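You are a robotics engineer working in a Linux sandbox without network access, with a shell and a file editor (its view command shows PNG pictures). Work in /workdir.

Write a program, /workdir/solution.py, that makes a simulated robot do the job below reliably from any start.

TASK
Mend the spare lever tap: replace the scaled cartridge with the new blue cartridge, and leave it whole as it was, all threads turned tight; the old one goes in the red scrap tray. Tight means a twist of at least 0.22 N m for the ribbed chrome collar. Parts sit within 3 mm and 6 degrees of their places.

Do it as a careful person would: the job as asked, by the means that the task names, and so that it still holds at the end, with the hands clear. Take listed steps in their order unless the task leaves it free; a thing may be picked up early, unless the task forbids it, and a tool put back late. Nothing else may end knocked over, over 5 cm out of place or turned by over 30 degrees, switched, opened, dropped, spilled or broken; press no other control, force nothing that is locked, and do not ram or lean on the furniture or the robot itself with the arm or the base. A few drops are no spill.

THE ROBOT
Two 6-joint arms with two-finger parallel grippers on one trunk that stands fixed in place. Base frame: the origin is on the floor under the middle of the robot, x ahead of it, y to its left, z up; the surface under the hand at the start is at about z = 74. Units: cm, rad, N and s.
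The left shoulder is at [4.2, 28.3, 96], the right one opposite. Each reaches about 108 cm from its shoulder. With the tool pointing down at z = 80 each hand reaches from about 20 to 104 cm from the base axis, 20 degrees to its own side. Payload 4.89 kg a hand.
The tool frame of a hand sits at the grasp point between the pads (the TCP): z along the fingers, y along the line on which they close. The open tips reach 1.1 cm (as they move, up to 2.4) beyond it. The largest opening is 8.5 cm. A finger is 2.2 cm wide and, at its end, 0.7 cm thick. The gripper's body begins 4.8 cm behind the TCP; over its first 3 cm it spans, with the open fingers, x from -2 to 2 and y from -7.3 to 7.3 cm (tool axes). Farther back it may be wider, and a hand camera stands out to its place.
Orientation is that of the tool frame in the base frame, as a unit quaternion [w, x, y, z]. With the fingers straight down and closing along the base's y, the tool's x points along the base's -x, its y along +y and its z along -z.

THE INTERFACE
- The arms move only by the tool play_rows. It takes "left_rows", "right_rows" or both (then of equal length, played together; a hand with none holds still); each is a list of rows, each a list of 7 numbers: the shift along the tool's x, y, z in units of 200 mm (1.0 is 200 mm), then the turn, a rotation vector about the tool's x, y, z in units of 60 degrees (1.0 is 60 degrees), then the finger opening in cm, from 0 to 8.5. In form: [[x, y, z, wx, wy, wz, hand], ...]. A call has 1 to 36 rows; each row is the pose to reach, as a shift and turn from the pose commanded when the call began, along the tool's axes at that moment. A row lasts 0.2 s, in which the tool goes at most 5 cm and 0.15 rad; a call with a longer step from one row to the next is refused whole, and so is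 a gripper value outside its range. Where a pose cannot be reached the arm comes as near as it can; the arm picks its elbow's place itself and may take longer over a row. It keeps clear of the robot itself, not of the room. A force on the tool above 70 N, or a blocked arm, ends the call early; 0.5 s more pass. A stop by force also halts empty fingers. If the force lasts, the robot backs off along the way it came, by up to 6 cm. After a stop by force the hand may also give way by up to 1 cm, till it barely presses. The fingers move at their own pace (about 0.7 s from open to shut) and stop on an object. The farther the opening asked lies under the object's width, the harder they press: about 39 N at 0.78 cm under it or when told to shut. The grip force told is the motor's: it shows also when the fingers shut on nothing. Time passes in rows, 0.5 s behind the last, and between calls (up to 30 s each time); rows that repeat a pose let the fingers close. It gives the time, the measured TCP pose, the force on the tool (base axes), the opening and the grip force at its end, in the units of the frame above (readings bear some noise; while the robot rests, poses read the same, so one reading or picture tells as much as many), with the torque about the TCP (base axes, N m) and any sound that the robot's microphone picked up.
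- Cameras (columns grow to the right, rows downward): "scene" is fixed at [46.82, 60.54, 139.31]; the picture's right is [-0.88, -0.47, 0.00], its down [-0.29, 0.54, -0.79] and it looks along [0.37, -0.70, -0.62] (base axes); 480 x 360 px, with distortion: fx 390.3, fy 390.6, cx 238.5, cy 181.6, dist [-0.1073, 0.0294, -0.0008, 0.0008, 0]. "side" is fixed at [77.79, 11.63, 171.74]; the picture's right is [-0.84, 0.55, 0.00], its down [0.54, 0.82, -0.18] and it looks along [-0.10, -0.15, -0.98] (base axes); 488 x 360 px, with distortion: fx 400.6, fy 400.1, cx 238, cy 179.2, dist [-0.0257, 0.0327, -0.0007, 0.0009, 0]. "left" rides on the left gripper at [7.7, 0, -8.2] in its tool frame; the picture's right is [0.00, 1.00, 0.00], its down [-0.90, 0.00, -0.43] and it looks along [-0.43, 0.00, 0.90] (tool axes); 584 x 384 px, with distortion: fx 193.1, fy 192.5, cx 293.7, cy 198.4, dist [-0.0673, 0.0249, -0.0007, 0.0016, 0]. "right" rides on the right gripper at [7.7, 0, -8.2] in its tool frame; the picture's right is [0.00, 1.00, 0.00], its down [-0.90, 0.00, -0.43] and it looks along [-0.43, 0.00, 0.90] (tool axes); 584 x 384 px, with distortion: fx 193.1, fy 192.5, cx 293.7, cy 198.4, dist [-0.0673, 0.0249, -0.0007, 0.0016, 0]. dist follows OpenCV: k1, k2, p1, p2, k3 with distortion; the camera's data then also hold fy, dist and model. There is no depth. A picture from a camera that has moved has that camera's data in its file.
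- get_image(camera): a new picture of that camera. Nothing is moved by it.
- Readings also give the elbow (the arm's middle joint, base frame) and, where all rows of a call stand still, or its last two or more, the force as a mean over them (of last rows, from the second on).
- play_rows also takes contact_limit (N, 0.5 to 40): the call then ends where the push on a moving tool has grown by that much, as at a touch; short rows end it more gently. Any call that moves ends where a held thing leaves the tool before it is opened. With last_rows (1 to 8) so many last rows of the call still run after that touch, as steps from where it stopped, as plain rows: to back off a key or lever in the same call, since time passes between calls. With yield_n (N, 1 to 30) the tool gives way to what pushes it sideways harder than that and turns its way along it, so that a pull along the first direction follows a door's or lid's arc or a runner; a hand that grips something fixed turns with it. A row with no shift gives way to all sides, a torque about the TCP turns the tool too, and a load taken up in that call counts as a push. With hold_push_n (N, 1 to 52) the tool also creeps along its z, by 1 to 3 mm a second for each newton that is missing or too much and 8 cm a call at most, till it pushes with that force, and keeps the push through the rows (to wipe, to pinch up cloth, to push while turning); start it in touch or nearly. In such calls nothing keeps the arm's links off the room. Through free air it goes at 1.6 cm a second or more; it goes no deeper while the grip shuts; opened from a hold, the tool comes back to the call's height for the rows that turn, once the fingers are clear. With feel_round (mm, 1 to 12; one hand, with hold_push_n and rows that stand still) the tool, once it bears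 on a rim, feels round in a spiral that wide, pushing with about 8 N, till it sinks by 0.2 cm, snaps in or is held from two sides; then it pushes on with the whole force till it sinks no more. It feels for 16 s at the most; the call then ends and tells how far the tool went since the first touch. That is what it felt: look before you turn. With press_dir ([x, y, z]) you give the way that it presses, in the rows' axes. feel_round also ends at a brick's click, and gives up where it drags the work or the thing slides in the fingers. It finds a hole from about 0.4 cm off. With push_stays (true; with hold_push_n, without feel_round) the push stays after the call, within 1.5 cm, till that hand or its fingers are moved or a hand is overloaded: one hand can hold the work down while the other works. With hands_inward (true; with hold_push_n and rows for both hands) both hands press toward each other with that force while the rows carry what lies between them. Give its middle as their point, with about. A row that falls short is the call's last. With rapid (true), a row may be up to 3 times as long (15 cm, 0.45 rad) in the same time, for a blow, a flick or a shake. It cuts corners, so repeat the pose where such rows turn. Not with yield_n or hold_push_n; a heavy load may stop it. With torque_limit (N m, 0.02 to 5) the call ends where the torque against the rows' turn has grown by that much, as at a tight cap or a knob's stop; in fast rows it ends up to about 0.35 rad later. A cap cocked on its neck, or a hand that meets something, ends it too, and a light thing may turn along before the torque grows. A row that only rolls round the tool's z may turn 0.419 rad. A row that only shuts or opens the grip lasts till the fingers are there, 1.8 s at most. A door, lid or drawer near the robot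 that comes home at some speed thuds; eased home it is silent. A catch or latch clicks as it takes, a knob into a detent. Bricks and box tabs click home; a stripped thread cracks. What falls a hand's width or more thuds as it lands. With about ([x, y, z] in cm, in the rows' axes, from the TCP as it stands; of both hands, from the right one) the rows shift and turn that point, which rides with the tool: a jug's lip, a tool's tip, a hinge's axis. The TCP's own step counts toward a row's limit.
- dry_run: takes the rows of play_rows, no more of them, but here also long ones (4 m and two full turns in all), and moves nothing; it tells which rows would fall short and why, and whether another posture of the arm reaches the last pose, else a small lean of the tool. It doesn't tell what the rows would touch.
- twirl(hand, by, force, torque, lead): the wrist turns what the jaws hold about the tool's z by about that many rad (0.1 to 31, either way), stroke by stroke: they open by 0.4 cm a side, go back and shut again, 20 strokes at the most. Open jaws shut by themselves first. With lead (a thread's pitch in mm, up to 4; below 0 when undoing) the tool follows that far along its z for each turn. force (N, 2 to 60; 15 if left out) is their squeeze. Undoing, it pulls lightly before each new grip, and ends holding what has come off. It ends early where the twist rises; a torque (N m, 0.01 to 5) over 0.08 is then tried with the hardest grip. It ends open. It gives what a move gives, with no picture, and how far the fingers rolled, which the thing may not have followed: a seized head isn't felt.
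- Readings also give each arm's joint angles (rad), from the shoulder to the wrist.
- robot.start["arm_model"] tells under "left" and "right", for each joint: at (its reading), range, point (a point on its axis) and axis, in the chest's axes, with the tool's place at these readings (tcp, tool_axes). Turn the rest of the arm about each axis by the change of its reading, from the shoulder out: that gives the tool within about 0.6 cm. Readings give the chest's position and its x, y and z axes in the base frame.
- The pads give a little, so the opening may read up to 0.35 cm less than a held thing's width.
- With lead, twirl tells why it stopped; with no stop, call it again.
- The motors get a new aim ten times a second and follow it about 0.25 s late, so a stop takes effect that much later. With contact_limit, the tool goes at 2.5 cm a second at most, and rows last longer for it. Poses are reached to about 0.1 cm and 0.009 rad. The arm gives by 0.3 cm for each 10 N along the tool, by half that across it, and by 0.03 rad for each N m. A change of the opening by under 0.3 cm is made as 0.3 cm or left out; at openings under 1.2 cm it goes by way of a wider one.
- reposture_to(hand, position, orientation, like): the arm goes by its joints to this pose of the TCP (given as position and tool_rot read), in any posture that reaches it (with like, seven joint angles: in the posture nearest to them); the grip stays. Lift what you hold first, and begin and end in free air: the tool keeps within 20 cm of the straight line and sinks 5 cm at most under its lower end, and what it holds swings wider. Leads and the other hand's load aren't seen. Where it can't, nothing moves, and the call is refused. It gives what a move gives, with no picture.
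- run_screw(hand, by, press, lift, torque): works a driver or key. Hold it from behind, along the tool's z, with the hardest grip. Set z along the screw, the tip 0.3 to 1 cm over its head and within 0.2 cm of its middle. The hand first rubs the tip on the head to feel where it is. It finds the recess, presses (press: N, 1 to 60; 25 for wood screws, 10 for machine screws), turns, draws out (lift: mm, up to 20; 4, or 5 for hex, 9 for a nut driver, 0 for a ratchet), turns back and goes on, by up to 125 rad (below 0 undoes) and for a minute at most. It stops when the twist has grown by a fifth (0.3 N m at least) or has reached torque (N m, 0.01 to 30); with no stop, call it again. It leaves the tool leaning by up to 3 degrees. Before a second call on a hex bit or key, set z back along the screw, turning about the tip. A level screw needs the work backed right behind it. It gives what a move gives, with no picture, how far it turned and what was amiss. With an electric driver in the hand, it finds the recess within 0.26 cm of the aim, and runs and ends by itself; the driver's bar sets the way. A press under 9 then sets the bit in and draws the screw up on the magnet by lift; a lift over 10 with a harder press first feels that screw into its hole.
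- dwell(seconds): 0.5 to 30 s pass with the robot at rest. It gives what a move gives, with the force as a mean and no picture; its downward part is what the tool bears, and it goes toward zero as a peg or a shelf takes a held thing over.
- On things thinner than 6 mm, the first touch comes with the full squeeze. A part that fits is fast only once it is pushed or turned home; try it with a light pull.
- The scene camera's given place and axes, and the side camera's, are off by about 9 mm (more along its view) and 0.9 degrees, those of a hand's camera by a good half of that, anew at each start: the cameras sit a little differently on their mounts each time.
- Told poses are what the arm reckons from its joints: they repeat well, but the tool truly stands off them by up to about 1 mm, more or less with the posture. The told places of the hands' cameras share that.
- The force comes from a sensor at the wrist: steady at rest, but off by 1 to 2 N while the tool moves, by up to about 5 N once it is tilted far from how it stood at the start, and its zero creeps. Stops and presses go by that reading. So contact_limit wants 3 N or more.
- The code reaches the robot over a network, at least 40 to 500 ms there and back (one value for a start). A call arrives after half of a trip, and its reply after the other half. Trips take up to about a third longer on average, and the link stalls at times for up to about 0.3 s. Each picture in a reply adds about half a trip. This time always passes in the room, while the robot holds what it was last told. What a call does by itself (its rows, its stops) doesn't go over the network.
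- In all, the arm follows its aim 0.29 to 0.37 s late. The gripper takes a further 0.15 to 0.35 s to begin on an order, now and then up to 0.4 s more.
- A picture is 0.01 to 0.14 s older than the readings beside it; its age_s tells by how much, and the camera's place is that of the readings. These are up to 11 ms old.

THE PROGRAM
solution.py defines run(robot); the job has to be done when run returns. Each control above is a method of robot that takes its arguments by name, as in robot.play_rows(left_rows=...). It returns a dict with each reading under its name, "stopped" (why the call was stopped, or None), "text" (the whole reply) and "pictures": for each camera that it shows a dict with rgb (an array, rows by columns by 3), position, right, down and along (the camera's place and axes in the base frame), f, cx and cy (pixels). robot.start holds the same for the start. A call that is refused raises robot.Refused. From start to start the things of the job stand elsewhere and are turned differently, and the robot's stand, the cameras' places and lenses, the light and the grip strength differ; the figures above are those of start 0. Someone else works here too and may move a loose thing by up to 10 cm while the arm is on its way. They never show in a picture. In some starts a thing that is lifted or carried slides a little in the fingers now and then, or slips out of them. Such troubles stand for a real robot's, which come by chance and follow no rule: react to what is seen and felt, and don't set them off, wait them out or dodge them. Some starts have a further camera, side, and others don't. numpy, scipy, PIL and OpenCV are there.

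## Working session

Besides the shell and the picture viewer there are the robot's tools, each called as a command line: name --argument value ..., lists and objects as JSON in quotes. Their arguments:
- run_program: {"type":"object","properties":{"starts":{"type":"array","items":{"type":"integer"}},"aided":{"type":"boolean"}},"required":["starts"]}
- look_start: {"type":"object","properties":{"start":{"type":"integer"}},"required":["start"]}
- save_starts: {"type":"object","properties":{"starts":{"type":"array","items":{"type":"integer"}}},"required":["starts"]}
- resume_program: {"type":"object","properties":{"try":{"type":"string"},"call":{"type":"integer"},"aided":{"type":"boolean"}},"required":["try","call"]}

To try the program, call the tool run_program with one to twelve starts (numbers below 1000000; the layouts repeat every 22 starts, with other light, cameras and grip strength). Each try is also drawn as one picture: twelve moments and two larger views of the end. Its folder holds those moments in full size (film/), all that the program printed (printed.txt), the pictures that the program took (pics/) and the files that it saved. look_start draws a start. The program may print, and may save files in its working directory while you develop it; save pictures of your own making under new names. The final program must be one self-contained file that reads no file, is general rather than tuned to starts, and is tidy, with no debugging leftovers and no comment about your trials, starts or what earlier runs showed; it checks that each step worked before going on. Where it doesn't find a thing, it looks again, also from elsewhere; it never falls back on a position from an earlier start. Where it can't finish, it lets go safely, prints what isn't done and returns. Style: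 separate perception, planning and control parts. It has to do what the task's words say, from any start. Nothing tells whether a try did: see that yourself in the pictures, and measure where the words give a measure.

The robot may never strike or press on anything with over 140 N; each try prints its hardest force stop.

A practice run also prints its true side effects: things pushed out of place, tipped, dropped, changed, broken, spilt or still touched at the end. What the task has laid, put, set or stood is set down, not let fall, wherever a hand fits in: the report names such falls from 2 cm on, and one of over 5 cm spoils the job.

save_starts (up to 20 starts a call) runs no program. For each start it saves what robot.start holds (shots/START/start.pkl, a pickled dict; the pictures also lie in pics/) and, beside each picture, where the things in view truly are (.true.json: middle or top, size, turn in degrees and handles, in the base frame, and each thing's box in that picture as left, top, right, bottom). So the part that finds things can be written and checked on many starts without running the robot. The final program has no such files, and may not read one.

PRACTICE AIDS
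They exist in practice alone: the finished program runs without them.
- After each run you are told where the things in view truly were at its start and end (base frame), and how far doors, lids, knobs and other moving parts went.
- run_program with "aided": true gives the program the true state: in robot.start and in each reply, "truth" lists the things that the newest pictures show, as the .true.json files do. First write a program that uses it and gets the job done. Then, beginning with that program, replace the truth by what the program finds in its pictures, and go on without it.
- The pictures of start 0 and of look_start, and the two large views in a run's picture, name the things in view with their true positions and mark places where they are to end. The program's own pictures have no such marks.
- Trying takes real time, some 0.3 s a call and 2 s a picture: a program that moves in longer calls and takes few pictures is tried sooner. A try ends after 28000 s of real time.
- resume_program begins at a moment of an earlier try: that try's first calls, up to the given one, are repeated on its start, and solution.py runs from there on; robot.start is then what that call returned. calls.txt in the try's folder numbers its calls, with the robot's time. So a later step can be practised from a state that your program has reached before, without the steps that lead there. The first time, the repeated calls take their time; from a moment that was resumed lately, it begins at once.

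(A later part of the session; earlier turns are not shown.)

```bash
mkdir -p /workdir/src; cd /workdir/src; cat > a_head.py <<'E'
"""Replace the cartridge of the spare lever tap.

Units are cm, rad, N and N m. Poses are 4 x 4 matrices. The frames of the tap and
of its parts have z up the tap's axis, x toward the spout and y toward the blue dot.
"""
import itertools

import cv2
import numpy as np
from scipy import ndimage
from scipy.optimize import least_squares
from scipy.spatial.transform import Rotation

rad = np.radians
UP = np.array([0.0, 0.0, 1.0])


class Trouble(Exception):
    """A step did not work."""


# ============================================================================
# Geometry
# ============================================================================

def pose(position=(0, 0, 0), rotvec=(0, 0, 0)):
    T = np.eye(4)
    T[:3, :3] = Rotation.from_rotvec(rotvec).as_matrix()
    T[:3, 3] = position
    return T


def shift(x=0.0, y=0.0, z=0.0):
    T = np.eye(4)
    T[:3, 3] = x, y, z
    return T


def turn(x=0.0, y=0.0, z=0.0):
    return pose(rotvec=(x, y, z))


def raised(T, height):
    return shift(z=height) @ T


def placed(T, position):
    T = T.copy()
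    T[:3, 3] = position
    return T


def inverse(T):
    return np.linalg.inv(T)


def apply(T, points):
    return np.asarray(points, float) @ T[:3, :3].T + T[:3, 3]


def unit(v):
    return v / np.linalg.norm(v, axis=-1, keepdims=True)


def wrap(angle):
    return (angle + np.pi) % (2 * np.pi) - np.pi


def rotvec_of(T):
    return Rotation.from_matrix(T[:3, :3]).as_rotvec()


def tilt_of(T):
    """Angle between a frame's z and the vertical."""
    return float(np.arccos(np.clip(T[2, 2], -1, 1)))


def lean_of(axis):
    """Rotation vector that takes the vertical to `axis` by the shortest way."""
    normal = np.cross(UP, axis)
    size = np.linalg.norm(normal)
    return normal / size * np.arctan2(size, axis[2]) if size > 1e-9 else np.array([np.pi * (axis[2] < 0), 0, 0])


def yaw_of(T):
    """Heading of a frame's x once the frame is stood upright."""
    x = Rotation.from_rotvec(-lean_of(T[:3, 2])).apply(T[:3, 0])
    return float(np.arctan2(x[1], x[0]))


def gap(A, B):
    """Distance and angle between two poses."""
    D = inverse(A) @ B
    return float(np.linalg.norm(D[:3, 3])), float(np.linalg.norm(rotvec_of(D)))


FLIP = turn(x=np.pi)


def tool_pose(position, yaw, lean=(0, 0, 0)):
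    """Fingers down with the hand's camera toward `yaw`, then leaned by a rotation vector."""
    return pose(position, lean) @ turn(z=yaw) @ FLIP


def finger_reach(opening):
    """How far the finger tips stand beyond the TCP."""
    return 1.1 + np.sqrt(5.715 ** 2 - (opening / 2 - 0.55) ** 2) - np.sqrt(5.715 ** 2 - 3.7 ** 2)


E
cat > c_plan.py <<'E'
# ============================================================================
# Planning
# ============================================================================

class Kinematics:
    """Reach and link positions of one arm, from the robot's own arm model."""

    def __init__(self, start, side):
        model = start["arm_model"][side]
        points = np.array(model["point"]) + start["chest position"]
        across = unit(np.array(model["axis"][1]))
        outward = unit(np.array(model["axis"][5]))
        tcp = np.array(model["tcp"]) + start["chest position"]
        tool_z = unit(np.array(model["tool_axes"][2]))

        def in_plane(v):
            return float(np.linalg.norm(v - across * (v @ across)))

        self.shoulder = points[0]
        self.upper = in_plane(points[3] - points[1])
        self.fore = in_plane(points[4] - points[3])
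        self.offset = float((points[5] - points[0]) @ across)
        self.wrist = abs(float((points[6] - points[5]) @ outward))
        self.hand = float((tcp - points[5]) @ tool_z)
        self.roll_limit = model["range"][6][1] - 0.08

    def solve(self, poses):
        """Spare reach, wrist roll, heading of the arm and its joints' places for an array of poses."""
        poses = np.asarray(poses).reshape(-1, 4, 4)
        x, z = poses[:, :3, 0], poses[:, :3, 2]
        outer = poses[:, :3, 3] - self.hand * z
        d = outer - self.shoulder
        radius = np.maximum(np.hypot(d[:, 0], d[:, 1]), abs(self.offset) + 1)
        heading = np.arctan2(d[:, 1], d[:, 0]) - np.arcsin(self.offset / radius)
        ahead = np.stack([np.cos(heading), np.sin(heading), 0 * heading], 1)
        across = np.cross(UP, ahead)
        link = np.cross(z, across)
        regular = np.linalg.norm(link, axis=1)
        link = unit(link)
        inner = outer - self.wrist * link
        end = inner - self.offset * across
        r, h = np.sum((end - self.shoulder) * ahead, 1), end[:, 2] - self.shoulder[2]
        span = np.hypot(r, h)
        cosine = (self.upper ** 2 + span ** 2 - self.fore ** 2) / (2 * self.upper * span)
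        rise = np.arctan2(h, r) + np.arccos(np.clip(cosine, -1, 1))
        elbow = self.shoulder + self.upper * (np.cos(rise)[:, None] * ahead + np.sin(rise)[:, None] * UP)
        roll = np.arctan2(np.sum(np.cross(-link, x) * z, 1), np.sum(-link * x, 1))
        spare = np.minimum(self.upper + self.fore - span, span - 28)
        spare = np.where((np.abs(roll) < self.roll_limit) & (regular > 0.4), spare, -10)
        return dict(spare=spare, roll=roll, heading=heading, outer=outer, inner=inner, end=end, elbow=elbow)

    def spare(self, poses):
        return float(self.solve(poses)["spare"].min())

    def heading(self, position):
        return float(self.solve(tool_pose(position, 0))["heading"][0])

    def rolled(self, position, roll, tilt=0.0):
        """Pose with the given wrist roll, the fingers leaning away from the shoulder by `tilt`."""
        heading = self.heading(position)
        lean = -tilt * np.array([-np.sin(heading), np.cos(heading), 0])
        return tool_pose(position, heading + np.pi - roll, lean)

    def between(self, A, B, step, angle):
        """Poses from A (left out) to B that turn the way the wrist can."""
        leans, yaws = [], []
        for T, state in zip((A, B), self.solve([A, B])["heading"]):
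            upright = T @ FLIP
            leans.append(lean_of(upright[:3, 2]))
            yaws.append(state + np.pi + wrap(yaw_of(upright) - state - np.pi))
        distance, swing = gap(A, B)
        if swing < 0.5 and abs(yaws[1] - yaws[0]) > 5.5 and self.solve([A, B])["roll"].prod() > 0:
            yaws[1] = yaws[0] + wrap(yaws[1] - yaws[0])
        swing = np.linalg.norm(leans[1] - leans[0]) + abs(yaws[1] - yaws[0])
        count = int(max(1, np.ceil(distance / step), np.ceil(swing / angle)))
        s = np.arange(1, count + 1)[:, None] / count
        rotation = (Rotation.from_rotvec(leans[0] + s * (leans[1] - leans[0]))
                    * Rotation.from_rotvec((yaws[0] + s * (yaws[1] - yaws[0])) * UP))
        poses = np.tile(np.eye(4), (count, 1, 1))
        poses[:, :3, :3] = rotation.as_matrix() @ FLIP[:3, :3]
        poses[:, :3, 3] = A[:3, 3] + s * (B[:3, 3] - A[:3, 3])
        return list(poses)


def hand_spheres(opening):
    """Spheres (x, y, z, radius) that cover the gripper and its camera, in the tool frame."""
    half, tip = opening / 2, finger_reach(opening)
    spheres = [(7.7, 0, -8.2, 2.4), (5.0, 0, -10.5, 2.0), (-4.8, 0, -10.0, 2.4), (-4.8, 0, -12.5, 2.4),
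               (0, 0, -7.0, 2.4), (0, 0, -10.0, 4.2), (0, 0, -14.0, 4.5), (0, 0, -19.0, 5.0)]
    for side in (-1, 1):
        for x in (-0.7, 0.7):
            spheres += [(x, side * (half + 0.35), tip - 0.4, 0.45), (x, side * (half + 0.5), tip - 1.5, 0.6),
                        (x, side * (half + 0.8), tip - 2.8, 0.85)]
        spheres += [(0, side * (half + 1.3), tip - 4.6, 1.6), (0, side * (half + 1.6), tip - 6.6, 1.8),
                    (0, side * 3.5, -7.0, 2.2)]
    return np.array(spheres, float)


class Solid:
    """A box or an upright cylinder that is in the way."""

    def __init__(self, T, low, high, is_round=False):
        self.frame = inverse(T)
        self.middle = (np.array(low, float) + high) / 2
        self.half = (np.array(high, float) - low) / 2
        self.is_round = is_round

    def distance(self, points):
        p = np.abs(apply(self.frame, points) - self.middle)
        if self.is_round:
            q = np.stack([np.hypot(p[..., 0], p[..., 1]) - self.half[0], p[..., 2] - self.half[2]], -1)
        else:
            q = p - self.half
        return np.linalg.norm(np.maximum(q, 0), axis=-1) + np.minimum(q.max(-1), 0)


def drum(T, radius, low, high):
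    return Solid(T, (-radius, -radius, low), (radius, radius, high), True)


def part_solids(name, T):
    solids = [drum(T, *section) for section in SECTIONS[name]]
    if name == "lever":
        solids.append(Solid(T, (0, -HANDLE_HALF, 1.5), (HANDLE_END, HANDLE_HALF, 3.1)))
    return solids


def part_spheres(name):
    """Spheres that roughly fill a part, in its own frame."""
    spheres = []
    for radius, low, high in SECTIONS[name]:
        size = min(0.6, radius)
        for z in (low + size, high - size):
            spheres += [((radius - size) * np.cos(a), (radius - size) * np.sin(a), z, size)
                        for a in np.arange(8) * np.pi / 4]
    if name == "lever":
        spheres += [(x, 0, 2.4, 0.9) for x in (3.0, 4.7, 6.4, 8.0)]
    return np.array(spheres)


class World:
    """What is known of the bench: the tap's frame, the tray and where each part is."""

    def __init__(self):
        self.tap = None
        self.tray = None
        self.ring = None
        self.parts = {}

    def solids(self, without=()):
        solids = {"table": [Solid(shift(z=TABLE_Z), (-200, -200, -50), (200, 200, 0))]}
        if self.tap is not None:
            solids["table"].append(Solid(self.tap, (*BOARD_LOW, -2), (*BOARD_HIGH, 0)))
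            solids["tap"] = [Solid(self.tap, *PLATE), Solid(self.tap, *SPOUT), drum(self.tap, *BODY)]
            solids["leaflet"] = [Solid(self.tap @ LEAFLET_FOOT, *LEAFLET)]
        if self.tray is not None:
            x, y = TRAY_HALF
            solids["tray"] = [Solid(self.tray, (sx * x - 0.2, -y, 0), (sx * x + 0.2, y, TRAY_RIM)) for sx in (-1, 1)]
            solids["tray"] += [Solid(self.tray, (-x, sy * y - 0.2, 0), (x, sy * y + 0.2, TRAY_RIM)) for sy in (-1, 1)]
        if self.ring is not None:
            solids["ring"] = [drum(self.ring, *RING)]
        for name, T in self.parts.items():
            solids[name] = part_solids(name, T)
        return [solid for name, group in solids.items() if name not in without for solid in group]

    def floor(self, position):
        """Height of the board or the table under a point."""
        local = apply(inverse(self.tap), position)[:2]
        on_board = np.all(local > BOARD_LOW) and np.all(local < BOARD_HIGH)
        return self.tap[2, 3] - (0 if on_board else BOARD_THICKNESS)


class Planner:
    """Finds poses and ways for one arm that are within reach and clear of the bench."""

    SPARE = 0.25

    def __init__(self, kinematics, world):
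        self.kin = kinematics
        self.world = world

    def room(self, poses, opening, load=None, without=()):
        """Least distance of the arm, the hand and its load from the things, for each pose."""
        poses = np.asarray(poses).reshape(-1, 4, 4)
        spheres = hand_spheres(opening)
        if load is not None:
            name, held = load
            inside = part_spheres(name)
            spheres = np.vstack([spheres, np.column_stack([apply(held, inside[:, :3]), inside[:, 3]])])
        centres = np.einsum("nij,kj->nki", poses[:, :3, :3], spheres[:, :3]) + poses[:, None, :3, 3]
        state = self.kin.solve(poses)
        links = [state["outer"], state["inner"]]
        links += [state["end"] + s * (state["elbow"] - state["end"]) for s in (0, 0.2, 0.4, 0.6, 0.8)]
        centres = np.concatenate([centres, np.stack(links, 1)], 1)
        radii = np.concatenate([spheres[:, 3], np.full(len(links), 6.5)])
        return np.min([(solid.distance(centres) - radii).min(1) for solid in self.world.solids(without)], 0)

    def fits(self, poses, opening, load=None, without=(), margin=0.2):
        return self.kin.spare(poses) > self.SPARE and self.room(poses, opening, load, without).min() > margin

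    def way(self, start, goal, opening, load=None):
        """Corner poses of a clear way from one free pose to another, or None."""
        ends = self.room([start, goal], opening, load)
        margin = min(1.2, ends.min() - 0.15)
        low = max(start[2, 3], goal[2, 3])
        options = [[start, goal]]
        for height, back in itertools.product((0, 2, 4, 6, 9, 12, 16), (0, 4, 9, 15)):
            corners = []
            for T in (start, goal):
                heading = self.kin.heading(T[:3, 3])
                corners.append(placed(T, (T[0, 3] - back * np.cos(heading), T[1, 3] - back * np.sin(heading),
                                          low + height)))
            options.append([start, *corners, goal])
        for corners in options:
            poses = [T for A, B in zip(corners, corners[1:]) for T in self.kin.between(A, B, 1.0, 0.12)]
            state = self.kin.solve([start] + poses)
            if state["spare"][1:].min() < min(self.SPARE, state["spare"][0]) - 0.1:
                continue
            if np.abs(np.diff(state["roll"])).max() > 1:
                continue
            travelled = np.linalg.norm(np.array(poses)[:, None, :3, 3] - [start[:3, 3], goal[:3, 3]], axis=2).min(1)
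            if np.all(self.room(poses, opening, load) > np.minimum(margin + 0.25 * travelled, 1.2)):
                return corners[1:]
        return None


E
cat > d_control.py <<'E'
# ============================================================================
# Control
# ============================================================================

class Arm:
    """Moves one arm to absolute poses and keeps its latest readings."""

    GIVE = np.array([0.015, 0.015, 0.03])

    def __init__(self, robot, side):
        self.robot = robot
        self.side = side
        self.kin = Kinematics(robot.start, side)
        self.zero = np.zeros(3)
        self.zero_torque = np.zeros(3)
        self.read(robot.start)
        self.aim = self.pose.copy()
        self.opening = min(8.5, self.width)

    def read(self, reply):
        w, x, y, z = reply[self.side + "_tool_rot"]
        self.pose = pose(reply[self.side + "_position"], Rotation.from_quat([x, y, z, w]).as_rotvec())
        self.width = reply[self.side + "_width"]
        self.raw_force = np.array(reply[self.side + "_ft_force"])
        self.raw_torque = np.array(reply[self.side + "_wrist_torque"])
        self.stopped = reply["stopped"]
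        return reply

    @property
    def position(self):
        return self.pose[:3, 3].copy()

    @property
    def force(self):
        return self.raw_force - self.zero

    @property
    def torque(self):
        return self.raw_torque - self.zero_torque

    def settle(self, seconds=0.6):
        self.read(self.robot.dwell(seconds=seconds))

    def tare(self):
        """Take the wrist sensor's zero; the hand must touch nothing."""
        self.settle(1.0)
        self.zero, self.zero_torque = self.raw_force.copy(), self.raw_torque.copy()

    def resync(self):
        """Work out the commanded pose from the reached one and the load on the tool."""
        load = self.pose[:3, :3].T @ self.force
        self.aim = self.pose @ shift(*(-self.GIVE * load * (np.linalg.norm(load) > 2.5)))

    def play(self, poses, **options):
        """Go through the poses, one a row; returns False where the call was stopped."""
        for first in range(0, len(poses), 36):
            chunk = poses[first:first + 36]
            rows = []
            for T in chunk:
                D = inverse(self.aim) @ T
                rows.append([*map(float, D[:3, 3] / 20), *map(float, rotvec_of(D) / rad(60)), float(self.opening)])
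            self.read(self.robot.play_rows(**{self.side + "_rows": rows}, **options))
            self.aim = chunk[-1].copy()
            if self.stopped or "hold_push_n" in options:
                self.resync()
                return not self.stopped
        return True

    def line(self, goal, step=2.0, angle=0.13, rest=1, **options):
        return self.play(self.kin.between(self.aim, goal, step, angle) + [goal] * rest, **options)

    def glide(self, corners, step=3.0, exact=False):
        """Move through free air, and make sure of the arrival."""
        goal = corners[-1]
        poses = [T for A, B in zip([self.aim] + corners, corners) if max(gap(A, B)) > 1e-6
                 for T in self.kin.between(A, B, step, 0.13)]
        arrived = self.play(poses + [goal])
        for _ in range(3):
            distance, angle = gap(self.pose, goal)
            if not arrived or distance > 1.5 or angle > 0.1:
                self.aim = self.pose.copy()
                raise Trouble(f"the {self.side} hand did not get to {goal[:3, 3].round(1)}")
            if distance < (0.08 if exact else 0.2) and angle < (0.008 if exact else 0.015):
                return
            self.aim = self.pose.copy()
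            arrived = self.line(goal)

    def roll(self, angle, rise=0.0, step=0.35, **options):
        """Turn about the tool's z (positive is clockwise from above) while rising."""
        count = int(np.ceil(abs(angle) / step))
        poses = [self.aim @ pose((0, 0, -rise * k / count), (0, 0, angle * k / count)) for k in range(1, count + 1)]
        return self.play(poses + poses[-1:], **options)

    def touch(self, goal, limit=5.0, step=0.25):
        """Move toward the goal until something is met; returns True if it was."""
        return not self.line(goal, step=step, rest=0, contact_limit=limit)

    def press(self, force, rows=8, **options):
        """Push straight down with the given force."""
        down = [float(v) for v in -self.aim[2, :3]]
        self.play([self.aim] * rows, hold_push_n=force, press_dir=down, **options)

    def fingers(self, opening):
        self.opening = opening
        self.play([self.aim] * 2)
        for _ in range(3):
            before = self.width
            if abs(before - opening) < 0.2:
                break
            self.settle(0.5)
            if abs(self.width - before) < 0.05:
                break

    def twirl(self, angle, **options):
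        reply = self.read(self.robot.twirl(hand=self.side, by=angle, **options))
        self.aim = self.pose.copy()
        self.opening = min(8.5, self.width)
        return reply

    def picture(self):
        reply = self.read(self.robot.get_image(camera=self.side))
        return reply["pictures"][self.side]


E
cat > a_parts.py <<'E'
# ============================================================================
# The things of the job, as the leaflet shows them
# ============================================================================

TABLE_Z = 74.0
BOARD_THICKNESS = 1.1

# In the tap's frame, whose origin is on the board's face.
BOARD_LOW, BOARD_HIGH = np.array([-15.5, -31.0]), np.array([11.5, 31.0])
PLATE = (-5.0, -6.5, 0.0), (8.0, 6.5, 1.2)
SPOUT = (0.0, -1.5, 3.5), (11.0, 1.5, 8.0)
BODY = 2.5, 0.0, 8.5
LEAFLET_FOOT = pose((-17.5, 0, -1.1), (0, rad(-25), 0))
LEAFLET = (-1.5, -25.0, 0.0), (0.0, 25.0, 30.5)
TRAY_HALF, TRAY_RIM, TRAY_FLOOR = (4.85, 5.85), 2.2, 0.4
RING = 2.4, 0.0, 1.1

# Round sections of the parts (radius, bottom, top), and the heights at which they sit in the tap.
CARTRIDGE = [(1.75, 0.0, 3.4), (1.4, 3.4, 4.6), (0.6, 4.6, 6.4)]
SECTIONS = {"old cartridge": CARTRIDGE, "new cartridge": CARTRIDGE,
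            "collar": [(2.5, 0.0, 2.8)], "lever": [(2.1, 0.0, 2.5)]}
HANDLE_HALF, HANDLE_END = 0.95, 8.8
SEAT = {"old cartridge": 6.3, "new cartridge": 6.3, "collar": 7.6, "lever": 11.05}
THREAD_PITCH = 0.15


E
cat > proto.py <<'E'
import pickle, time
NAMES={'lever':'chrome tap lever','collar':'ribbed chrome collar','old cartridge':'scaled cartridge','new cartridge':'new blue cartridge','tap':'spare lever tap','tray':'scrap tray'}
np.set_printoptions(suppress=True,precision=2)
class P:
    def __init__(s,robot):
        s.robot=robot; s.T={}; s.n=0
        s.upd(robot.start)
    def upd(s,r):
        for t in r.get('truth',[]): s.T[t['name']]=t
        return r
    def snap(s,tag,cam=None):
        a=s.arm
        r=s.upd(a.read(s.robot.get_image(camera=cam or a.side)))
        s.n+=1
        pic=dict(r['pictures'][cam or a.side])
        pickle.dump(dict(pic=pic,pose=a.pose,w=a.width,truth=dict(s.T),side=a.side),open('%02d_%s.pkl'%(s.n,tag),'wb'))
    def tp(s,name):
        t=s.T[NAMES[name]]; c=np.array(t['centre']); R=turn(z=rad(t['yaw']-90))
        if name=='lever': return placed(R,c)@shift(-3.35,0,-1.55)
        if name=='collar': return placed(R,c)@shift(0,0,-1.4)
        return placed(R@turn(y=rad(t['tilt'])),c)@shift(0,0,-3.05)
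    def st(s,name):
        t=s.T.get(NAMES[name]); return t and (t['centre'],t['yaw'],t['tilt'])
    def log(s,tag,name=None):
        a=s.arm; print(tag,a.position,'w',a.width,'F',a.force,'Tz %.2f'%a.torque[2],'STOP' if a.stopped else '',s.st(name) if name else '')
    def go(s,goal,exact=False):
        w=s.pl.way(s.arm.aim,goal,max(s.arm.width,0.5),s.load)
        if w is None: raise Trouble('no way to %s from %s'%(goal[:3,3],s.arm.aim[:3,3]))
        s.arm.glide(w,step=2.0 if s.load else 3.0,exact=exact)
    def take(s,name):
        s.load=(name,inverse(s.arm.pose)@s.w.parts.pop(name))
    def check(s,tag):
        name,held=s.load
        s.snap(tag); D=inverse(s.arm.pose@held)@s.tp(name)
        c=np.array([3.35,0,1.55]) if name=='lever' else np.array([0,0,1.4 if name=='collar' else 3.05])
        d=apply(s.tp(name),c)-apply(s.arm.pose@held,c)
        if np.linalg.norm(d)>0.2 or abs(s.T[NAMES[name]]['tilt']-np.degrees(tilt_of(s.arm.pose@held)))>2: print('EVENT slide',tag,d,s.st(name),'w',s.arm.width)
        if s.arm.width<1 or np.linalg.norm(d)>3:
            for k in range(2):
                s.snap('lost','scene')
            print('EVENT drop',tag,s.st(name),s.stop); raise Trouble('dropped')
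        return d
    def setdown(s,goal):
        name,held=s.load; a=s.arm
        s.go(raised(goal,2)); s.check('before_set'); a.tare()
        a.touch(raised(goal,-0.4),4); s.log('set',name)
        s.w.parts[name]=a.pose@held; s.load=None
        a.fingers(a.width+2); a.line(raised(a.aim,4 if name!='old cartridge' else 5)); s.snap('set_'+name[:3]); print('  now',s.st(name))
    def pull(s,name,h):
        a=s.arm; fs=[]
        for k in range(5):
            a.line(raised(a.aim,0.25),rest=2); fs.append(round(a.force[2],1))
        print('pull',name,fs)
        a.line(raised(a.aim,h-1.25),step=0.5)
    def spot(s,name):
        best=None; w=s.w
        G=inverse(s.load[1])
        for u in np.arange(-12,9.1,1.5):
            for v in np.arange(-27,27.1,1.5):
              for yaw in ((0,np.pi/2,-np.pi/2) if name=='lever' else (0,)):
                T=w.tap@pose((u,v,0),(0,0,yaw))
                if name=='lever':
                    e=apply(pose((u,v,0),(0,0,yaw)),[8.8,0,0])
                    if e[0]>10.5 or abs(e[1])>30: continue
                g=T@G
                if s.arm.kin.spare([g,raised(g,9)])<1: continue
                if abs(u)<6 and abs(v+19)<7: continue
                sp=part_spheres(name); pts=apply(T,sp[:,:3])
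                r=min(min((q.distance(pts)-sp[:,3]).min() for q in w.solids(('table',))), s.pl.room([g],7.0,None,('table',))[0])
                sc=min(r,5)-0.05*np.hypot(u,v)-0.3*abs(yaw)
                if best is None or sc>best[0]: best=(sc,g,u,v,yaw,r)
        print('spot',name,best[2:]); return best[1]
    def pick(s,name,G,opening):
        a=s.arm
        for k in range(3):
            T=s.tp(name); s.w.parts[name]=T; g=G(T)
            a.fingers(8.5); s.go(g@shift(z=-6)); s.snap('pre_'+name[:3])
            if gap(T,s.tp(name))[0]>0.3 or gap(T,s.tp(name))[1]>0.1: print('EVENT moved far',name,T[:3,3],s.st(name)); continue
            a.fingers(opening); a.tare(); a.touch(g,6,0.5); s.snap('at_'+name[:3])
            if gap(T,s.tp(name))[0]>0.3 or gap(T,s.tp(name))[1]>0.1: print('EVENT moved near',name,T[:3,3],s.st(name)); a.line(g@shift(z=-6)); continue
            a.fingers(0); s.snap('grip_'+name[:3]); s.w.parts[name]=s.tp(name); s.take(name); s.log('grip',name)
            a.line(raised(a.aim,2),step=0.5); s.check('lifted_'+name[:3]); return
    def do(s):
        robot=s.robot; w=s.w=World(); s.load=None
        c=s.T['ribbed chrome collar']; w.tap=pose((*c['centre'][:2],75.1),(0,0,rad(c['yaw']-90))); tap=w.tap
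        w.tray=tap@shift(0,-19,0); w.ring=tap@shift(2,14.5,0)
        for n in ('lever','collar','old cartridge'): w.parts[n]=tap@shift(z=SEAT[n])
        w.parts['new cartridge']=s.tp('new cartridge')
        arms={k:Arm(robot,k) for k in ('left','right')}
        ax=tap[:3,3]
        def sc(k):
            kin=arms[k].kin; return min(kin.spare(kin.rolled(ax+[0,0,19],0)),1.5)+(0.5 if (k=='right')==(tap[1,1]<0) else 0)
        side=max(arms,key=sc); a=s.arm=arms[side]; o=arms['left' if side=='right' else 'right']; kin=a.kin
        s.pl=Planner(kin,w); print('side',side,[sc(k) for k in arms])
        sg=1 if o.side=='left' else -1
        o.glide([placed(o.aim,(o.position[0],o.position[1],max(110,o.position[2]))),tool_pose((45,sg*45,112),np.pi)])
        s.go(kin.rolled((58,-sg*8,112),0,rad(20))); s.snap('survey'); s.snap('survey_scene','scene')
        yaw=yaw_of(tap); 
        for k,(roll,tilt,dx,h) in enumerate([(0,0,-3,22),(0,0,-2,17.5),(0,rad(20),0,18),(rad(50),0,-1,17.5),(rad(-50),0,-1,17.5),(rad(160),0,-1,17.5),(rad(-160),0,-1,17.5),(rad(180-25),rad(20),-1,18)]):
            hd=kin.heading(ax); T=kin.rolled(ax+[dx*np.cos(hd),dx*np.sin(hd),h],0,tilt)
            T=T@turn(z=roll+wrap(yaw_of(T@FLIP)-np.pi))
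            try: s.go(T); s.snap('cal')
            except Trouble as e: print('cal',k,e)
        gy=0 if abs(wrap(yaw-np.pi))<1 else np.pi
        def axial(T,h,y=gy): return T@shift(z=h)@turn(z=y)@FLIP
        # lever
        g=axial(w.parts['lever'],2.45); s.go(raised(g,4),True); a.fingers(6.5); a.tare(); a.touch(g,6,0.5); a.fingers(0); s.snap('grip_lever_tap'); s.log('grip','lever'); s.take('lever')
        s.pull('lever',3.0); s.check('off_lever'); s.setdown(s.spot('lever'))
        # collar
        a.fingers(7); g=kin.rolled(ax+[0,0,SEAT['collar']+2.4],2.7); s.go(raised(axial(w.parts['collar'],2.4),5)); s.snap('collar_tap'); s.go(raised(g,5),True); a.tare(); a.touch(g,6,0.5); a.fingers(0); s.log('grip','collar')
        tz=[]
        for k in range(4): a.roll(-0.01); tz.append(round(a.torque[2],2))
        print('loosen',tz); turned=0.04; z0=a.aim[2,3]
        for k in range(12):
            ang=5.0 if turned<14 else 0.8
            a.roll(-ang,ang/2/np.pi*THREAD_PITCH,step=0.14); turned+=ang
            if turned>14:
                z=a.position[2]; a.line(raised(a.aim,0.25),rest=2); s.log('test %.2f'%(turned/2/np.pi),'collar')
                if a.position[2]-z>0.15 and a.force[2]>-3: break
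                a.line(raised(a.aim,-0.25))
            else:
                s.log('stroke','collar'); a.fingers(6.2); a.roll(ang); a.fingers(0)
        s.snap('free_col'); w.parts['collar']=s.tp('collar'); s.take('collar')
        a.line(raised(a.aim,5.5),step=0.7); s.check('off_collar')
        a.glide([kin.rolled(a.position,0)]); s.setdown(s.spot('collar'))
        # old
        best=None
        for tilt in (0,5,10,15,20,25,30):
            g=kin.rolled(ax+[0,0,SEAT['old cartridge']+4.75+1.1*np.sin(rad(tilt))],0,rad(tilt))
            hd=kin.heading(ax); tray=s.tp_tray()
            d=apply(w.tray,[0,0,0]); d[:2]-=1.5*np.array([np.cos(hd),np.sin(hd)])
            g2=placed(g,d+[0,0,TRAY_FLOOR+0.3+g[2,3]-75.1-SEAT['old cartridge']])
            if kin.spare([g2,raised(g2,6)])>0.5: break
        print('old tilt',tilt)
        a.fingers(5.5); s.go(raised(g,5),True); s.snap('old_tap'); a.tare(); a.touch(g,6,0.5); a.fingers(0); s.snap('grip_old'); s.log('grip','old cartridge'); s.take('old cartridge')
        s.pull('old cartridge',3.8); s.check('off_old'); s.setdown(g2); s.tp_tray()
        # new
        def G(T):
            best=None
            for tilt in (0,5,10,15,20,25,30,35):
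                g=kin.rolled(apply(T,[0,0,3.7]),0,rad(tilt)); held=inverse(g)@T
                ins=placed(turn(z=yaw_of(T)),ax+[0,0,9.5])@inverse(held)
                if s.pl.fits([g,g@shift(z=-6),raised(g,2)],5.5,None,('new cartridge',)) and kin.spare([ins,raised(ins,1)])>0.4: print('new tilt',tilt); return g
            raise Trouble('no grasp')
        s.pick('new cartridge',G,5.5); held=s.load[1]; y=yaw_of(a.pose@held)
        ins=placed(turn(z=y),ax+[0,0,10.0])@inverse(held); s.go(ins,True); d=s.check('over_new'); 
        a.line(shift(-d[0],-d[1],0)@a.aim); a.tare()
        a.touch(raised(a.aim,-2.5),4); s.log('touch','new cartridge')
        a.line(placed(a.aim,(*a.aim[:2,3],ins[2,3]-2.3-d[2])),step=0.2,rest=2); s.snap('half_new'); s.log('half','new cartridge')
        s.load=None; a.fingers(5.5); a.line(raised(a.aim,5)); s.snap('half_new2'); print(' now',s.st('new cartridge'))
        T=s.tp('new cartridge'); w.parts['new cartridge']=T; err=wrap(yaw_of(T)-yaw)
        g=kin.rolled(ax+[0,0,T[2,3]-75.1+4.75],-err/2); s.go(raised(g,4),True); a.tare(); a.touch(g,6,0.5); a.fingers(0)
        a.roll(err,step=0.1); s.snap('turned_new'); s.log('turned','new cartridge')
        a.press(28,12); s.snap('home_new'); s.log('home','new cartridge'); a.line(raised(a.pose,0)); a.fingers(5.5); a.line(raised(a.aim,5)); s.snap('home_new2'); print(' now',s.st('new cartridge'))
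        w.parts['new cartridge']=tap@shift(z=SEAT['new cartridge'])
        # collar on
        s.pick('collar',lambda T: kin.rolled(apply(T,[0,0,2.4]),0),7)
        s.go(kin.rolled(ax+[0,0,16.5],0),True); d=s.check('over_col'); a.line(shift(*(ax-s.tp('collar')[:3,3])[:2],0)@a.aim); a.tare()
        a.touch(raised(a.aim,-7),4,0.4); s.snap('on_col'); s.log('touch','collar'); s.load=None
        a.press(5,4); a.roll(1.0,-0.025,step=0.1); s.log('start','collar')
        r=a.twirl(25,force=30,lead=1.5,torque=0.4); s.snap('tight'); s.log(r['text'].split('\n')[-2:][0][:5]+str(r['stopped']),'collar')
        a.fingers(0); tz=[]
        for k in range(4):
            a.roll(0.008); tz.append(round(a.torque[2],2))
            if tz[-1]>0.45: break
        print('tight',tz); a.aim=a.pose.copy(); a.fingers(7); a.line(raised(a.aim,5)); w.parts['collar']=tap@shift(z=SEAT['collar']); s.snap('tight2'); print(' now',s.st('collar'),s.st('new cartridge'),s.st('tap'))
        # lever on
        s.pick('lever',lambda T: axial(T,2.45),6.5)
        g=axial(tap@shift(z=SEAT['lever']),2.45); s.go(raised(g,3),True); d=s.check('over_lev')
        L=s.tp('lever'); a.line(shift(*(ax-L[:3,3])[:2],0)@a.aim@turn(z=wrap(yaw_of(L)-yaw_of(s.tp('new cartridge'))))); a.tare()
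        a.touch(raised(a.aim,-3.2),4); s.log('touch','lever'); s.snap('on_lev')
        for f in (8,16,28):
            a.press(f,8); s.snap('press'); s.log('press','lever')
        a.line(a.pose); a.line(raised(a.aim,0.15),rest=2); s.log('pull','lever'); a.line(raised(a.aim,-0.15))
        s.load=None; a.fingers(6.5); a.line(raised(a.aim,5)); s.snap('end')
    def tp_tray(s):
        t=s.T['scrap tray']; T=pose((*t['top'][:2],75.1),(0,0,rad(t['yaw']-90)))
        if gap(T,s.w.tray)[0]>0.3: print('EVENT tray moved',t)
        s.w.tray=T
def run(robot):
    p=P(robot); old=robot.play_rows; p.stop=None
    def pr(**k):
        r=old(**k); p.upd(r)
        x=[l for l in r['text'].split('\n') if not l.startswith(('left_','right_','chest','time','right joints','left joints','stopped in row','mean'))]
        if x: print('   text',x)
        if r['stopped'] and 'force on the tool changed' not in r['stopped']: print('   stop',r['stopped'],r['time']); p.stop=r['stopped']
        return r
    class W:
        def __getattr__(s,k): return pr if k=='play_rows' else getattr(robot,k)
    p.robot=W()
    try: p.do()
    except Trouble as e: print('TROUBLE',e)
E
cd ..; cat src/a_head.py src/a_parts.py src/c_plan.py src/d_control.py src/proto.py > solution.py; python3 -c "
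import solution as S, pickle, numpy as np
st=pickle.load(open('shots/0/start.pkl','rb'))
for s in ('left','right'):
    k=S.Kinematics(st,s); print(vars(k))
    w,x,y,z=st[s+'_tool_rot']; T=S.pose(st[s+'_position'],S.Rotation.from_quat([x,y,z,w]).as_rotvec()); print(k.solve(T), st[s+'_elbow'])
    print(k.solve(k.rolled((70,0,90),1.0,0.3)))
"
```

```text
{'shoulder': array([ 5.99, 42.01, 95.99]), 'upper': 42.50371147175726, 'fore': 39.196262302759344, 'offset': -13.404942653214045, 'wrist': 9.994608852520845, 'hand': 24.208793158241846, 'roll_limit': 2.97433}
{'spare': array([25.3]), 'roll': array([-0.13]), 'heading': array([-0.13]), 'outer': array([[ 59.2 ,  21.52, 129.42]]), 'inner': array([[ 49.29,  22.82, 129.42]]), 'end': array([[ 51.03,  36.11, 129.42]]), 'elbow': array([[ 13.08,  41.08, 137.89]])} [13.01, 40.4, 137.89]
{'spare': array([21.33]), 'roll': array([1.]), 'heading': array([-0.4]), 'outer': array([[ 63.42,   2.82, 113.13]]), 'inner': array([[ 54.65,   6.58, 110.17]]), 'end': array([[ 59.93,  18.9 , 110.17]]), 'elbow': array([[ 29.02,  32.14, 130.32]])}
{'shoulder': array([  5.99, -41.99,  95.99]), 'upper': 42.49563407222749, 'fore': 39.199982121030146, 'offset': 13.40177478583177, 'wrist': 9.995743236328778, 'hand': 24.204928324219367, 'roll_limit': 2.97433}
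{'spare': array([24.92]), 'roll': array([0.22]), 'heading': array([0.22]), 'outer': array([[ 53.17, -17.72, 129.02]]), 'inner': array([[ 43.41, -19.9 , 129.02]]), 'end': array([[ 46.34, -32.98, 129.02]]), 'elbow': array([[  9.18, -41.28, 138.36]])} [9.0, -40.6, 138.4]
{'spare': array([21.34]), 'roll': array([1.]), 'heading': array([0.4]), 'outer': array([[ 63.42,  -2.82, 113.12]]), 'inner': array([[ 54.65,  -6.57, 110.17]]), 'end': array([[ 59.92, -18.89, 110.17]]), 'elbow': array([[ 29.01, -32.13, 130.32]])}
```

run_program --starts '[1]' --aided true

```text
start 1: the program crashed; ended at 8 s after 3 calls; force stops 0; side effects: none; picture: runs/015_start1/film.png
truly, at the start (base frame, cm): new blue cartridge middle [82.1, -28.2, 78.3], turned -110.0 degrees; ribbed chrome collar middle [76.5, -9.0, 84.1], turned -90.0 degrees; chrome tap lever middle [73.1, -9.0, 87.7], turned -90.0 degrees; scrap tray top [76.5, 10.0, 75.5], turned -90.0 degrees; red scrap tray middle [76.5, 10.0, 76.2], turned -90.0 degrees; spare lever tap middle [73.5, -9.0, 79.3], turned -90.0 degrees
truly, at the end (base frame, cm): new blue cartridge middle [82.1, -28.2, 78.3], turned -110.0 degrees; ribbed chrome collar middle [76.5, -9.0, 84.1], turned -90.0 degrees; chrome tap lever middle [73.1, -9.0, 87.7], turned -90.0 degrees; scrap tray top [76.5, 10.0, 75.5], turned -90.0 degrees; spare lever tap middle [73.5, -9.0, 79.3], turned -90.0 degrees; lever tap work board middle [78.5, -9.0, 75.1], turned -90.0 degrees; red scrap tray middle [76.5, 10.0, 76.2], turned -90.0 degrees
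side right [1.5, 2.0]
Traceback (most recent call last):
  File "solution.py", line 676, in run
    try: p.do()
         ~~~~^^
  File "solution.py", line 582, in do
    s.go(kin.rolled((58,-sg*8,112),0,rad(20))); s.snap('survey'); s.snap('survey_scene','scene')
                                                ~~~~~~^^^^^^^^^^
  File "solution.py", line 498, in snap
    r=s.upd(a.read(s.robot.get_image(camera=cam or a.side)))
            ~~~~~~^^^^^^^^^^^^^^^^^^^^^^^^^^^^^^^^^^^^^^^^^
  File "solution.py", line 382, in read
    w, x, y, z = reply[self.side + "_tool_rot"]
                 ~~~~~^^^^^^^^^^^^^^^^^^^^^^^^^
KeyError: 'right_tool_rot'
```

```bash
cd /workdir; sed -i 's/r=s.upd(a.read(s.robot.get_image(camera=cam or a.side)))/r=s.upd(s.robot.get_image(camera=cam or a.side))/' src/proto.py
python3 - <<'E'
s=open('src/d_control.py').read()
s=s.replace("""        reply = self.read(self.robot.get_image(camera=self.side))
        return reply["pictures"][self.side]""","""        return self.robot.get_image(camera=self.side)["pictures"][self.side]""")
open('src/d_control.py','w').write(s)
E
cat > mkp.sh <<'E'
cat src/a_head.py src/a_parts.py src/c_plan.py src/d_control.py src/proto.py > solution.py
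E
sh mkp.sh
```

```text
(no output)
```

run_program --starts '[1]' --aided true

```text
start 1: the program ran to its end; ended at 208 s after 100 calls; force stops 0; side effects: monobloc body was pushed out of place; monobloc collar is still touched; picture: runs/016_start1/film.png
truly, at the start (base frame, cm): new blue cartridge middle [82.1, -28.2, 78.3], turned -110.0 degrees; ribbed chrome collar middle [76.5, -9.0, 84.1], turned -90.0 degrees; chrome tap lever middle [73.1, -9.0, 87.7], turned -90.0 degrees; scrap tray top [76.5, 10.0, 75.5], turned -90.0 degrees; red scrap tray middle [76.5, 10.0, 76.2], turned -90.0 degrees; spare lever tap middle [73.5, -9.0, 79.3], turned -90.0 degrees
truly, at the end (base frame, cm): new blue cartridge middle [82.1, -28.1, 78.3], turned -110.0 degrees; ribbed chrome collar middle [76.3, -8.2, 89.9], turned 88.0 degrees; chrome tap lever middle [71.7, -36.1, 76.6], turned -90.0 degrees; scaled cartridge middle [76.3, -8.2, 89.8], turned -89.0 degrees; scrap tray top [76.5, 10.0, 75.5], turned -90.0 degrees; spare lever tap middle [73.9, -8.3, 84.4], turned -89.0 degrees; lever tap work board middle [78.5, -9.0, 75.1], turned -90.0 degrees; red scrap tray middle [76.5, 10.0, 76.2], turned -90.0 degrees; lever tap leaflet middle [106.6, -0.8, 87.3], turned -91.0 degrees
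ow 6: joint 6 at its end (1 is at the shoulder); short by 0.1 cm and 0.07 rad)']
test 2.52 [76.47 -9.01 85.44] w 4.91 F [-0.4 -3.3 -5.6] Tz -0.03  ([76.5, -9.0, 84.5], 88.0, 0)
   text ['right hand out of reach, approached as far as the arm can: row 1 (row 1: joint 6 at its end (1 is at the shoulder); short by 0.1 cm and 0.14 rad)']
test 2.65 [76.48 -9.   85.44] w 4.91 F [-0.4 -3.4 -5.5] Tz 0.00  ([76.5, -9.0, 84.5], 88.0, 0)
   text ['right hand out of reach, approached as far as the arm can: row 1 (row 1: joint 6 at its end (1 is at the shoulder); short by 0.1 cm and 0.14 rad)']
test 2.78 [76.48 -8.99 85.44] w 4.91 F [ 0.3 -5.5 -5.2] Tz 0.04  ([76.5, -9.0, 84.5], 88.0, 0)
   text ['right hand out of reach, approached as far as the arm can: row 1 (row 1: joint 6 at its end (1 is at the shoulder); short by 0.1 cm and 0.14 rad)']
test 2.90 [76.47 -8.98 85.44] w 4.91 F [ 1.7 -7.1 -6.1] Tz 0.02  ([76.5, -9.0, 84.5], 88.0, 0)
   text ['right hand out of reach, approached as far as the arm can: row 1 (row 1: joint 6 at its end (1 is at the shoulder); short by 0.1 cm and 0.14 rad)']
test 3.03 [76.47 -8.96 85.44] w 4.91 F [ 1.2 -7.2 -5.8] Tz 0.04  ([76.5, -9.0, 84.5], 88.0, 0)
   text ['right hand out of reach, approached as far as the arm can: row 1 (row 1: joint 6 at its end (1 is at the shoulder); short by 0.1 cm and 0.14 rad)']
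test 3.16 [76.48 -8.89 85.44] w 4.88 F [ 2.4 -8.1 -5.3] Tz 0.03  ([76.5, -8.9, 84.5], 88.0, 0)
   text ['right hand out of reach, approached as far as the arm can: row 1 (row 1: joint 6 at its end (1 is at the shoulder); short by 0.1 cm and 0.14 rad)']
test 3.28 [76.46 -8.86 85.45] w 4.88 F [ 2.5 -8.1 -5. ] Tz -0.04  ([76.5, -8.9, 84.5], 88.0, 0)
   text ['right hand out of reach, approached as far as the arm can: row 1 (row 1: joint 6 at its end (1 is at the shoulder); short by 0.1 cm and 0.14 rad)']
test 3.41 [76.46 -8.82 85.46] w 4.88 F [ 2.  -9.1 -3.8] Tz 0.00  ([76.5, -8.9, 84.5], 88.0, 0)
   text ['right hand out of reach, approached as far as the arm can: row 1 (row 1: joint 6 at its end (1 is at the shoulder); short by 0.1 cm and 0.14 rad)']
test 3.54 [76.46 -8.73 85.51] w 4.88 F [  3.3 -10.1  -3.2] Tz -0.02  ([76.5, -8.7, 84.6], 88.0, 1)
EVENT slide off_collar [-0.01 -0.02 -0.09] ([76.3, -8.3, 89.9], 88.0, 7) w 4.88
   text ['right hand out of reach, approached as far as the arm can: row 1 (row 1: joint 6 at its end (1 is at the shoulder); short by 0.0 cm and 0.122 rad)']
TROUBLE the right hand did not get to [76.3 -8.2 90.9]
```

```bash
cd /workdir; cat runs/016_start1/printed.txt | head -30 | cut -c1-200
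```

```text
side right [1.5, 2.0]
cal 5 no way to [75.53 -9.26 92.6 ] from [75.53 -9.26 92.6 ]
grip [76.59 -9.02 88.63] w 4.16 F [-0.2 -0.6  0. ] Tz 0.00  ([73.1, -9.0, 87.7], -90.0, 0)
   text ['heard: pop']
pull lever [np.float64(-5.3), np.float64(-13.9), np.float64(-20.3), np.float64(-1.2), np.float64(-1.1)]
spot lever (np.float64(1.5), np.float64(27.0), 0, np.float64(4.566900532583423))
set [ 75.14 -36.04  77.55] w 4.16 F [-0.1  0.5  1.4] Tz -0.02 STOP ([71.7, -36.1, 76.7], -90.0, 0)
  now ([71.7, -36.1, 76.6], -90.0, 0)
grip [76.5  -8.99 85.12] w 4.97 F [-0.2  0.7  2.4] Tz 0.10  ([76.5, -9.0, 84.1], -90.0, 0)
loosen [np.float64(-0.05), np.float64(-0.05), np.float64(-0.03), np.float64(-0.05)]
stroke [76.52 -9.02 85.22] w 4.88 F [-0.9 -0.4  0.1] Tz 0.04  ([76.5, -9.0, 84.2], -164.0, 0)
stroke [76.5  -9.02 85.33] w 5.04 F [ 0.1  0.  -0.1] Tz 0.01  ([76.5, -9.0, 84.4], 122.0, 0)
test 2.39 [76.49 -9.01 85.42] w 4.91 F [-0.7  0.3 -8.2] Tz 0.06  ([76.5, -9.0, 84.5], 48.0, 0)
   text ['right hand out of reach, approached as far as the arm can: row 6 (row 6: joint 6 at its end (1 is at the shoulder); short by 0.1 cm and 0.07 rad)']
test 2.52 [76.47 -9.01 85.44] w 4.91 F [-0.4 -3.3 -5.6] Tz -0.03  ([76.5, -9.0, 84.5], 88.0, 0)
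   text ['right hand out of reach, approached as far as the arm can: row 1 (row 1: joint 6 at its end (1 is at the shoulder); short by 0.1 cm and 0.14 rad)']
test 2.65 [76.48 -9.   85.44] w 4.91 F [-0.4 -3.4 -5.5] Tz 0.00  ([76.5, -9.0, 84.5], 88.0, 0)
   text ['right hand out of reach, approached as far as the arm can: row 1 (row 1: joint 6 at its end (1 is at the shoulder); short by 0.1 cm and 0.14 rad)']
test 2.78 [76.48 -8.99 85.44] w 4.91 F [ 0.3 -5.5 -5.2] Tz 0.04  ([76.5, -9.0, 84.5], 88.0, 0)
   text ['right hand out of reach, approached as far as the arm can: row 1 (row 1: joint 6 at its end (1 is at the shoulder); short by 0.1 cm and 0.14 rad)']
test 2.90 [76.47 -8.98 85.44] w 4.91 F [ 1.7 -7.1 -6.1] Tz 0.02  ([76.5, -9.0, 84.5], 88.0, 0)
   text ['right hand out of reach, approached as far as the arm can: row 1 (row 1: joint 6 at its end (1 is at the shoulder); short by 0.1 cm and 0.14 rad)']
test 3.03 [76.47 -8.96 85.44] w 4.91 F [ 1.2 -7.2 -5.8] Tz 0.04  ([76.5, -9.0, 84.5], 88.0, 0)
   text ['right hand out of reach, approached as far as the arm can: row 1 (row 1: joint 6 at its end (1 is at the shoulder); short by 0.1 cm and 0.14 rad)']
test 3.16 [76.48 -8.89 85.44] w 4.88 F [ 2.4 -8.1 -5.3] Tz 0.03  ([76.5, -8.9, 84.5], 88.0, 0)
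   text ['right hand out of reach, approached as far as the arm can: row 1 (row 1: joint 6 at its end (1 is at the shoulder); short by 0.1 cm and 0.14 rad)']
test 3.28 [76.46 -8.86 85.45] w 4.88 F [ 2.5 -8.1 -5. ] Tz -0.04  ([76.5, -8.9, 84.5], 88.0, 0)
   text ['right hand out of reach, approached as far as the arm can: row 1 (row 1: joint 6 at its end (1 is at the shoulder); short by 0.1 cm and 0.14 rad)']
test 3.41 [76.46 -8.82 85.46] w 4.88 F [ 2.  -9.1 -3.8] Tz 0.00  ([76.5, -8.9, 84.5], 88.0, 0)
   text ['right hand out of reach, approached as far as the arm can: row 1 (row 1: joint 6 at its end (1 is at the shoulder); short by 0.1 cm and 0.14 rad)']
```

```bash
cd /workdir; awk '{d=$2-p; p=$2; printf "%s:%.1f%s ", $1,d,substr($4,1,1)}' runs/016_start1/calls.txt; echo; ls -l --time-style=full-iso runs/016_start1/*.pkl | awk '{print $7,$9}' | cut -c1-8,19-
```

```text
1:3.7p 2:3.2p 3:0.3g 4:0.6g 5:3.0p 6:0.3g 7:1.8p 8:0.4g 9:2.0p 10:0.4g 11:3.4p 12:0.3g 13:4.2p 14:0.3g 15:4.5p 16:0.3g 17:8.4p 18:3.0p 19:0.4g 20:6.1p 21:2.1p 22:1.8d 23:2.6p 24:2.7p 25:1.4d 26:0.3g 27:1.8p 28:1.6p 29:1.6p 30:1.6p 31:1.6p 32:2.0p 33:0.4g 34:7.2p 35:0.4g 36:2.0d 37:3.0p 38:1.8p 39:1.8p 40:0.3g 41:1.8p 42:4.3p 43:0.3g 44:5.2p 45:1.4p 46:1.9d 47:3.0p 48:2.7p 49:1.3d 50:1.4p 51:1.4p 52:1.4p 53:1.4p 54:8.2p 55:1.2p 56:1.8p 57:4.2p 58:2.6p 59:1.4d 60:8.2p 61:1.2p 62:1.8p 63:4.2p 64:2.9p 65:1.3d 66:8.2p 67:1.2p 68:1.6p 69:1.5p 70:2.2p 71:1.6p 72:1.4p 73:1.2p 74:1.6p 75:1.3p 76:1.2p 77:1.7p 78:1.4p 79:1.2p 80:1.6p 81:1.4p 82:1.2p 83:1.6p 84:1.5p 85:1.2p 86:1.5p 87:1.5p 88:1.2p 89:1.6p 90:1.4p 91:1.2p 92:1.6p 93:1.4p 94:1.2p 95:1.6p 96:1.4p 97:0.4g 98:2.9p 99:0.4g 100:1.4p 
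16:00:20 runs/016_start1/01_survey.pkl
16:00:20 runs/016_start1/02_survey_scene.pkl
16:00:23 runs/016_start1/03_cal.pkl
16:00:26 runs/016_start1/04_cal.pkl
16:00:28 runs/016_start1/05_cal.pkl
16:00:32 runs/016_start1/06_cal.pkl
16:00:36 runs/016_start1/07_cal.pkl
16:00:41 runs/016_start1/08_cal.pkl
16:00:50 runs/016_start1/09_cal.pkl
16:01:08 runs/016_start1/10_grip_lever_tap.pkl
16:01:31 runs/016_start1/11_off_lever.pkl
16:01:45 runs/016_start1/12_before_set.pkl
16:01:58 runs/016_start1/13_set_lev.pkl
16:02:04 runs/016_start1/14_collar_tap.pkl
16:06:17 runs/016_start1/15_free_col.pkl
16:06:26 runs/016_start1/16_off_collar.pkl
```

```bash
cd /workdir; cat > src/exw.py <<'E'
np.set_printoptions(suppress=True,precision=2)
def run(robot):
    T={t['name']:t for t in robot.start['truth']}; c=np.array(T['ribbed chrome collar']['centre'])
    side='left' if c[1]>2 else 'right'; a=Arm(robot,side); o=Arm(robot,'left' if side=='right' else 'right'); sg=1 if o.side=='left' else -1
    o.glide([placed(o.aim,(45,sg*45,112))],step=4.5)
    g=tool_pose((*c[:2],88.6),np.pi); a.opening=6.5; a.glide([raised(g,5),g],step=4); a.tare(); a.fingers(0); fs=[]
    for k in range(12):
        a.line(raised(a.aim,0.3 if k==0 else 0.1),rest=0); fs.append(round(float(-a.force[2]),1))
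        if fs[-1]<4: break
    print('lever',fs,'z',a.position[2])
    a.line(raised(g,0.6)); a.line(g,step=0.2);  print('back',a.force,a.position); a.line(raised(g,-0.5),step=0.2); print('push',a.force,a.position); a.line(g)
    a.line(raised(a.aim,0.25)); print('test',a.force,a.position); a.line(g)
    a.fingers(7); g=raised(g,-2.9); a.line(g); a.fingers(0); a.line(raised(g,1.5),step=0.3,rest=3); print('weight',a.force,a.position,a.torque); a.line(g,step=0.3); a.fingers(7)
E
cat src/a_head.py src/a_parts.py src/c_plan.py src/d_control.py src/exw.py > solution.py
```

```text
(no output)
```

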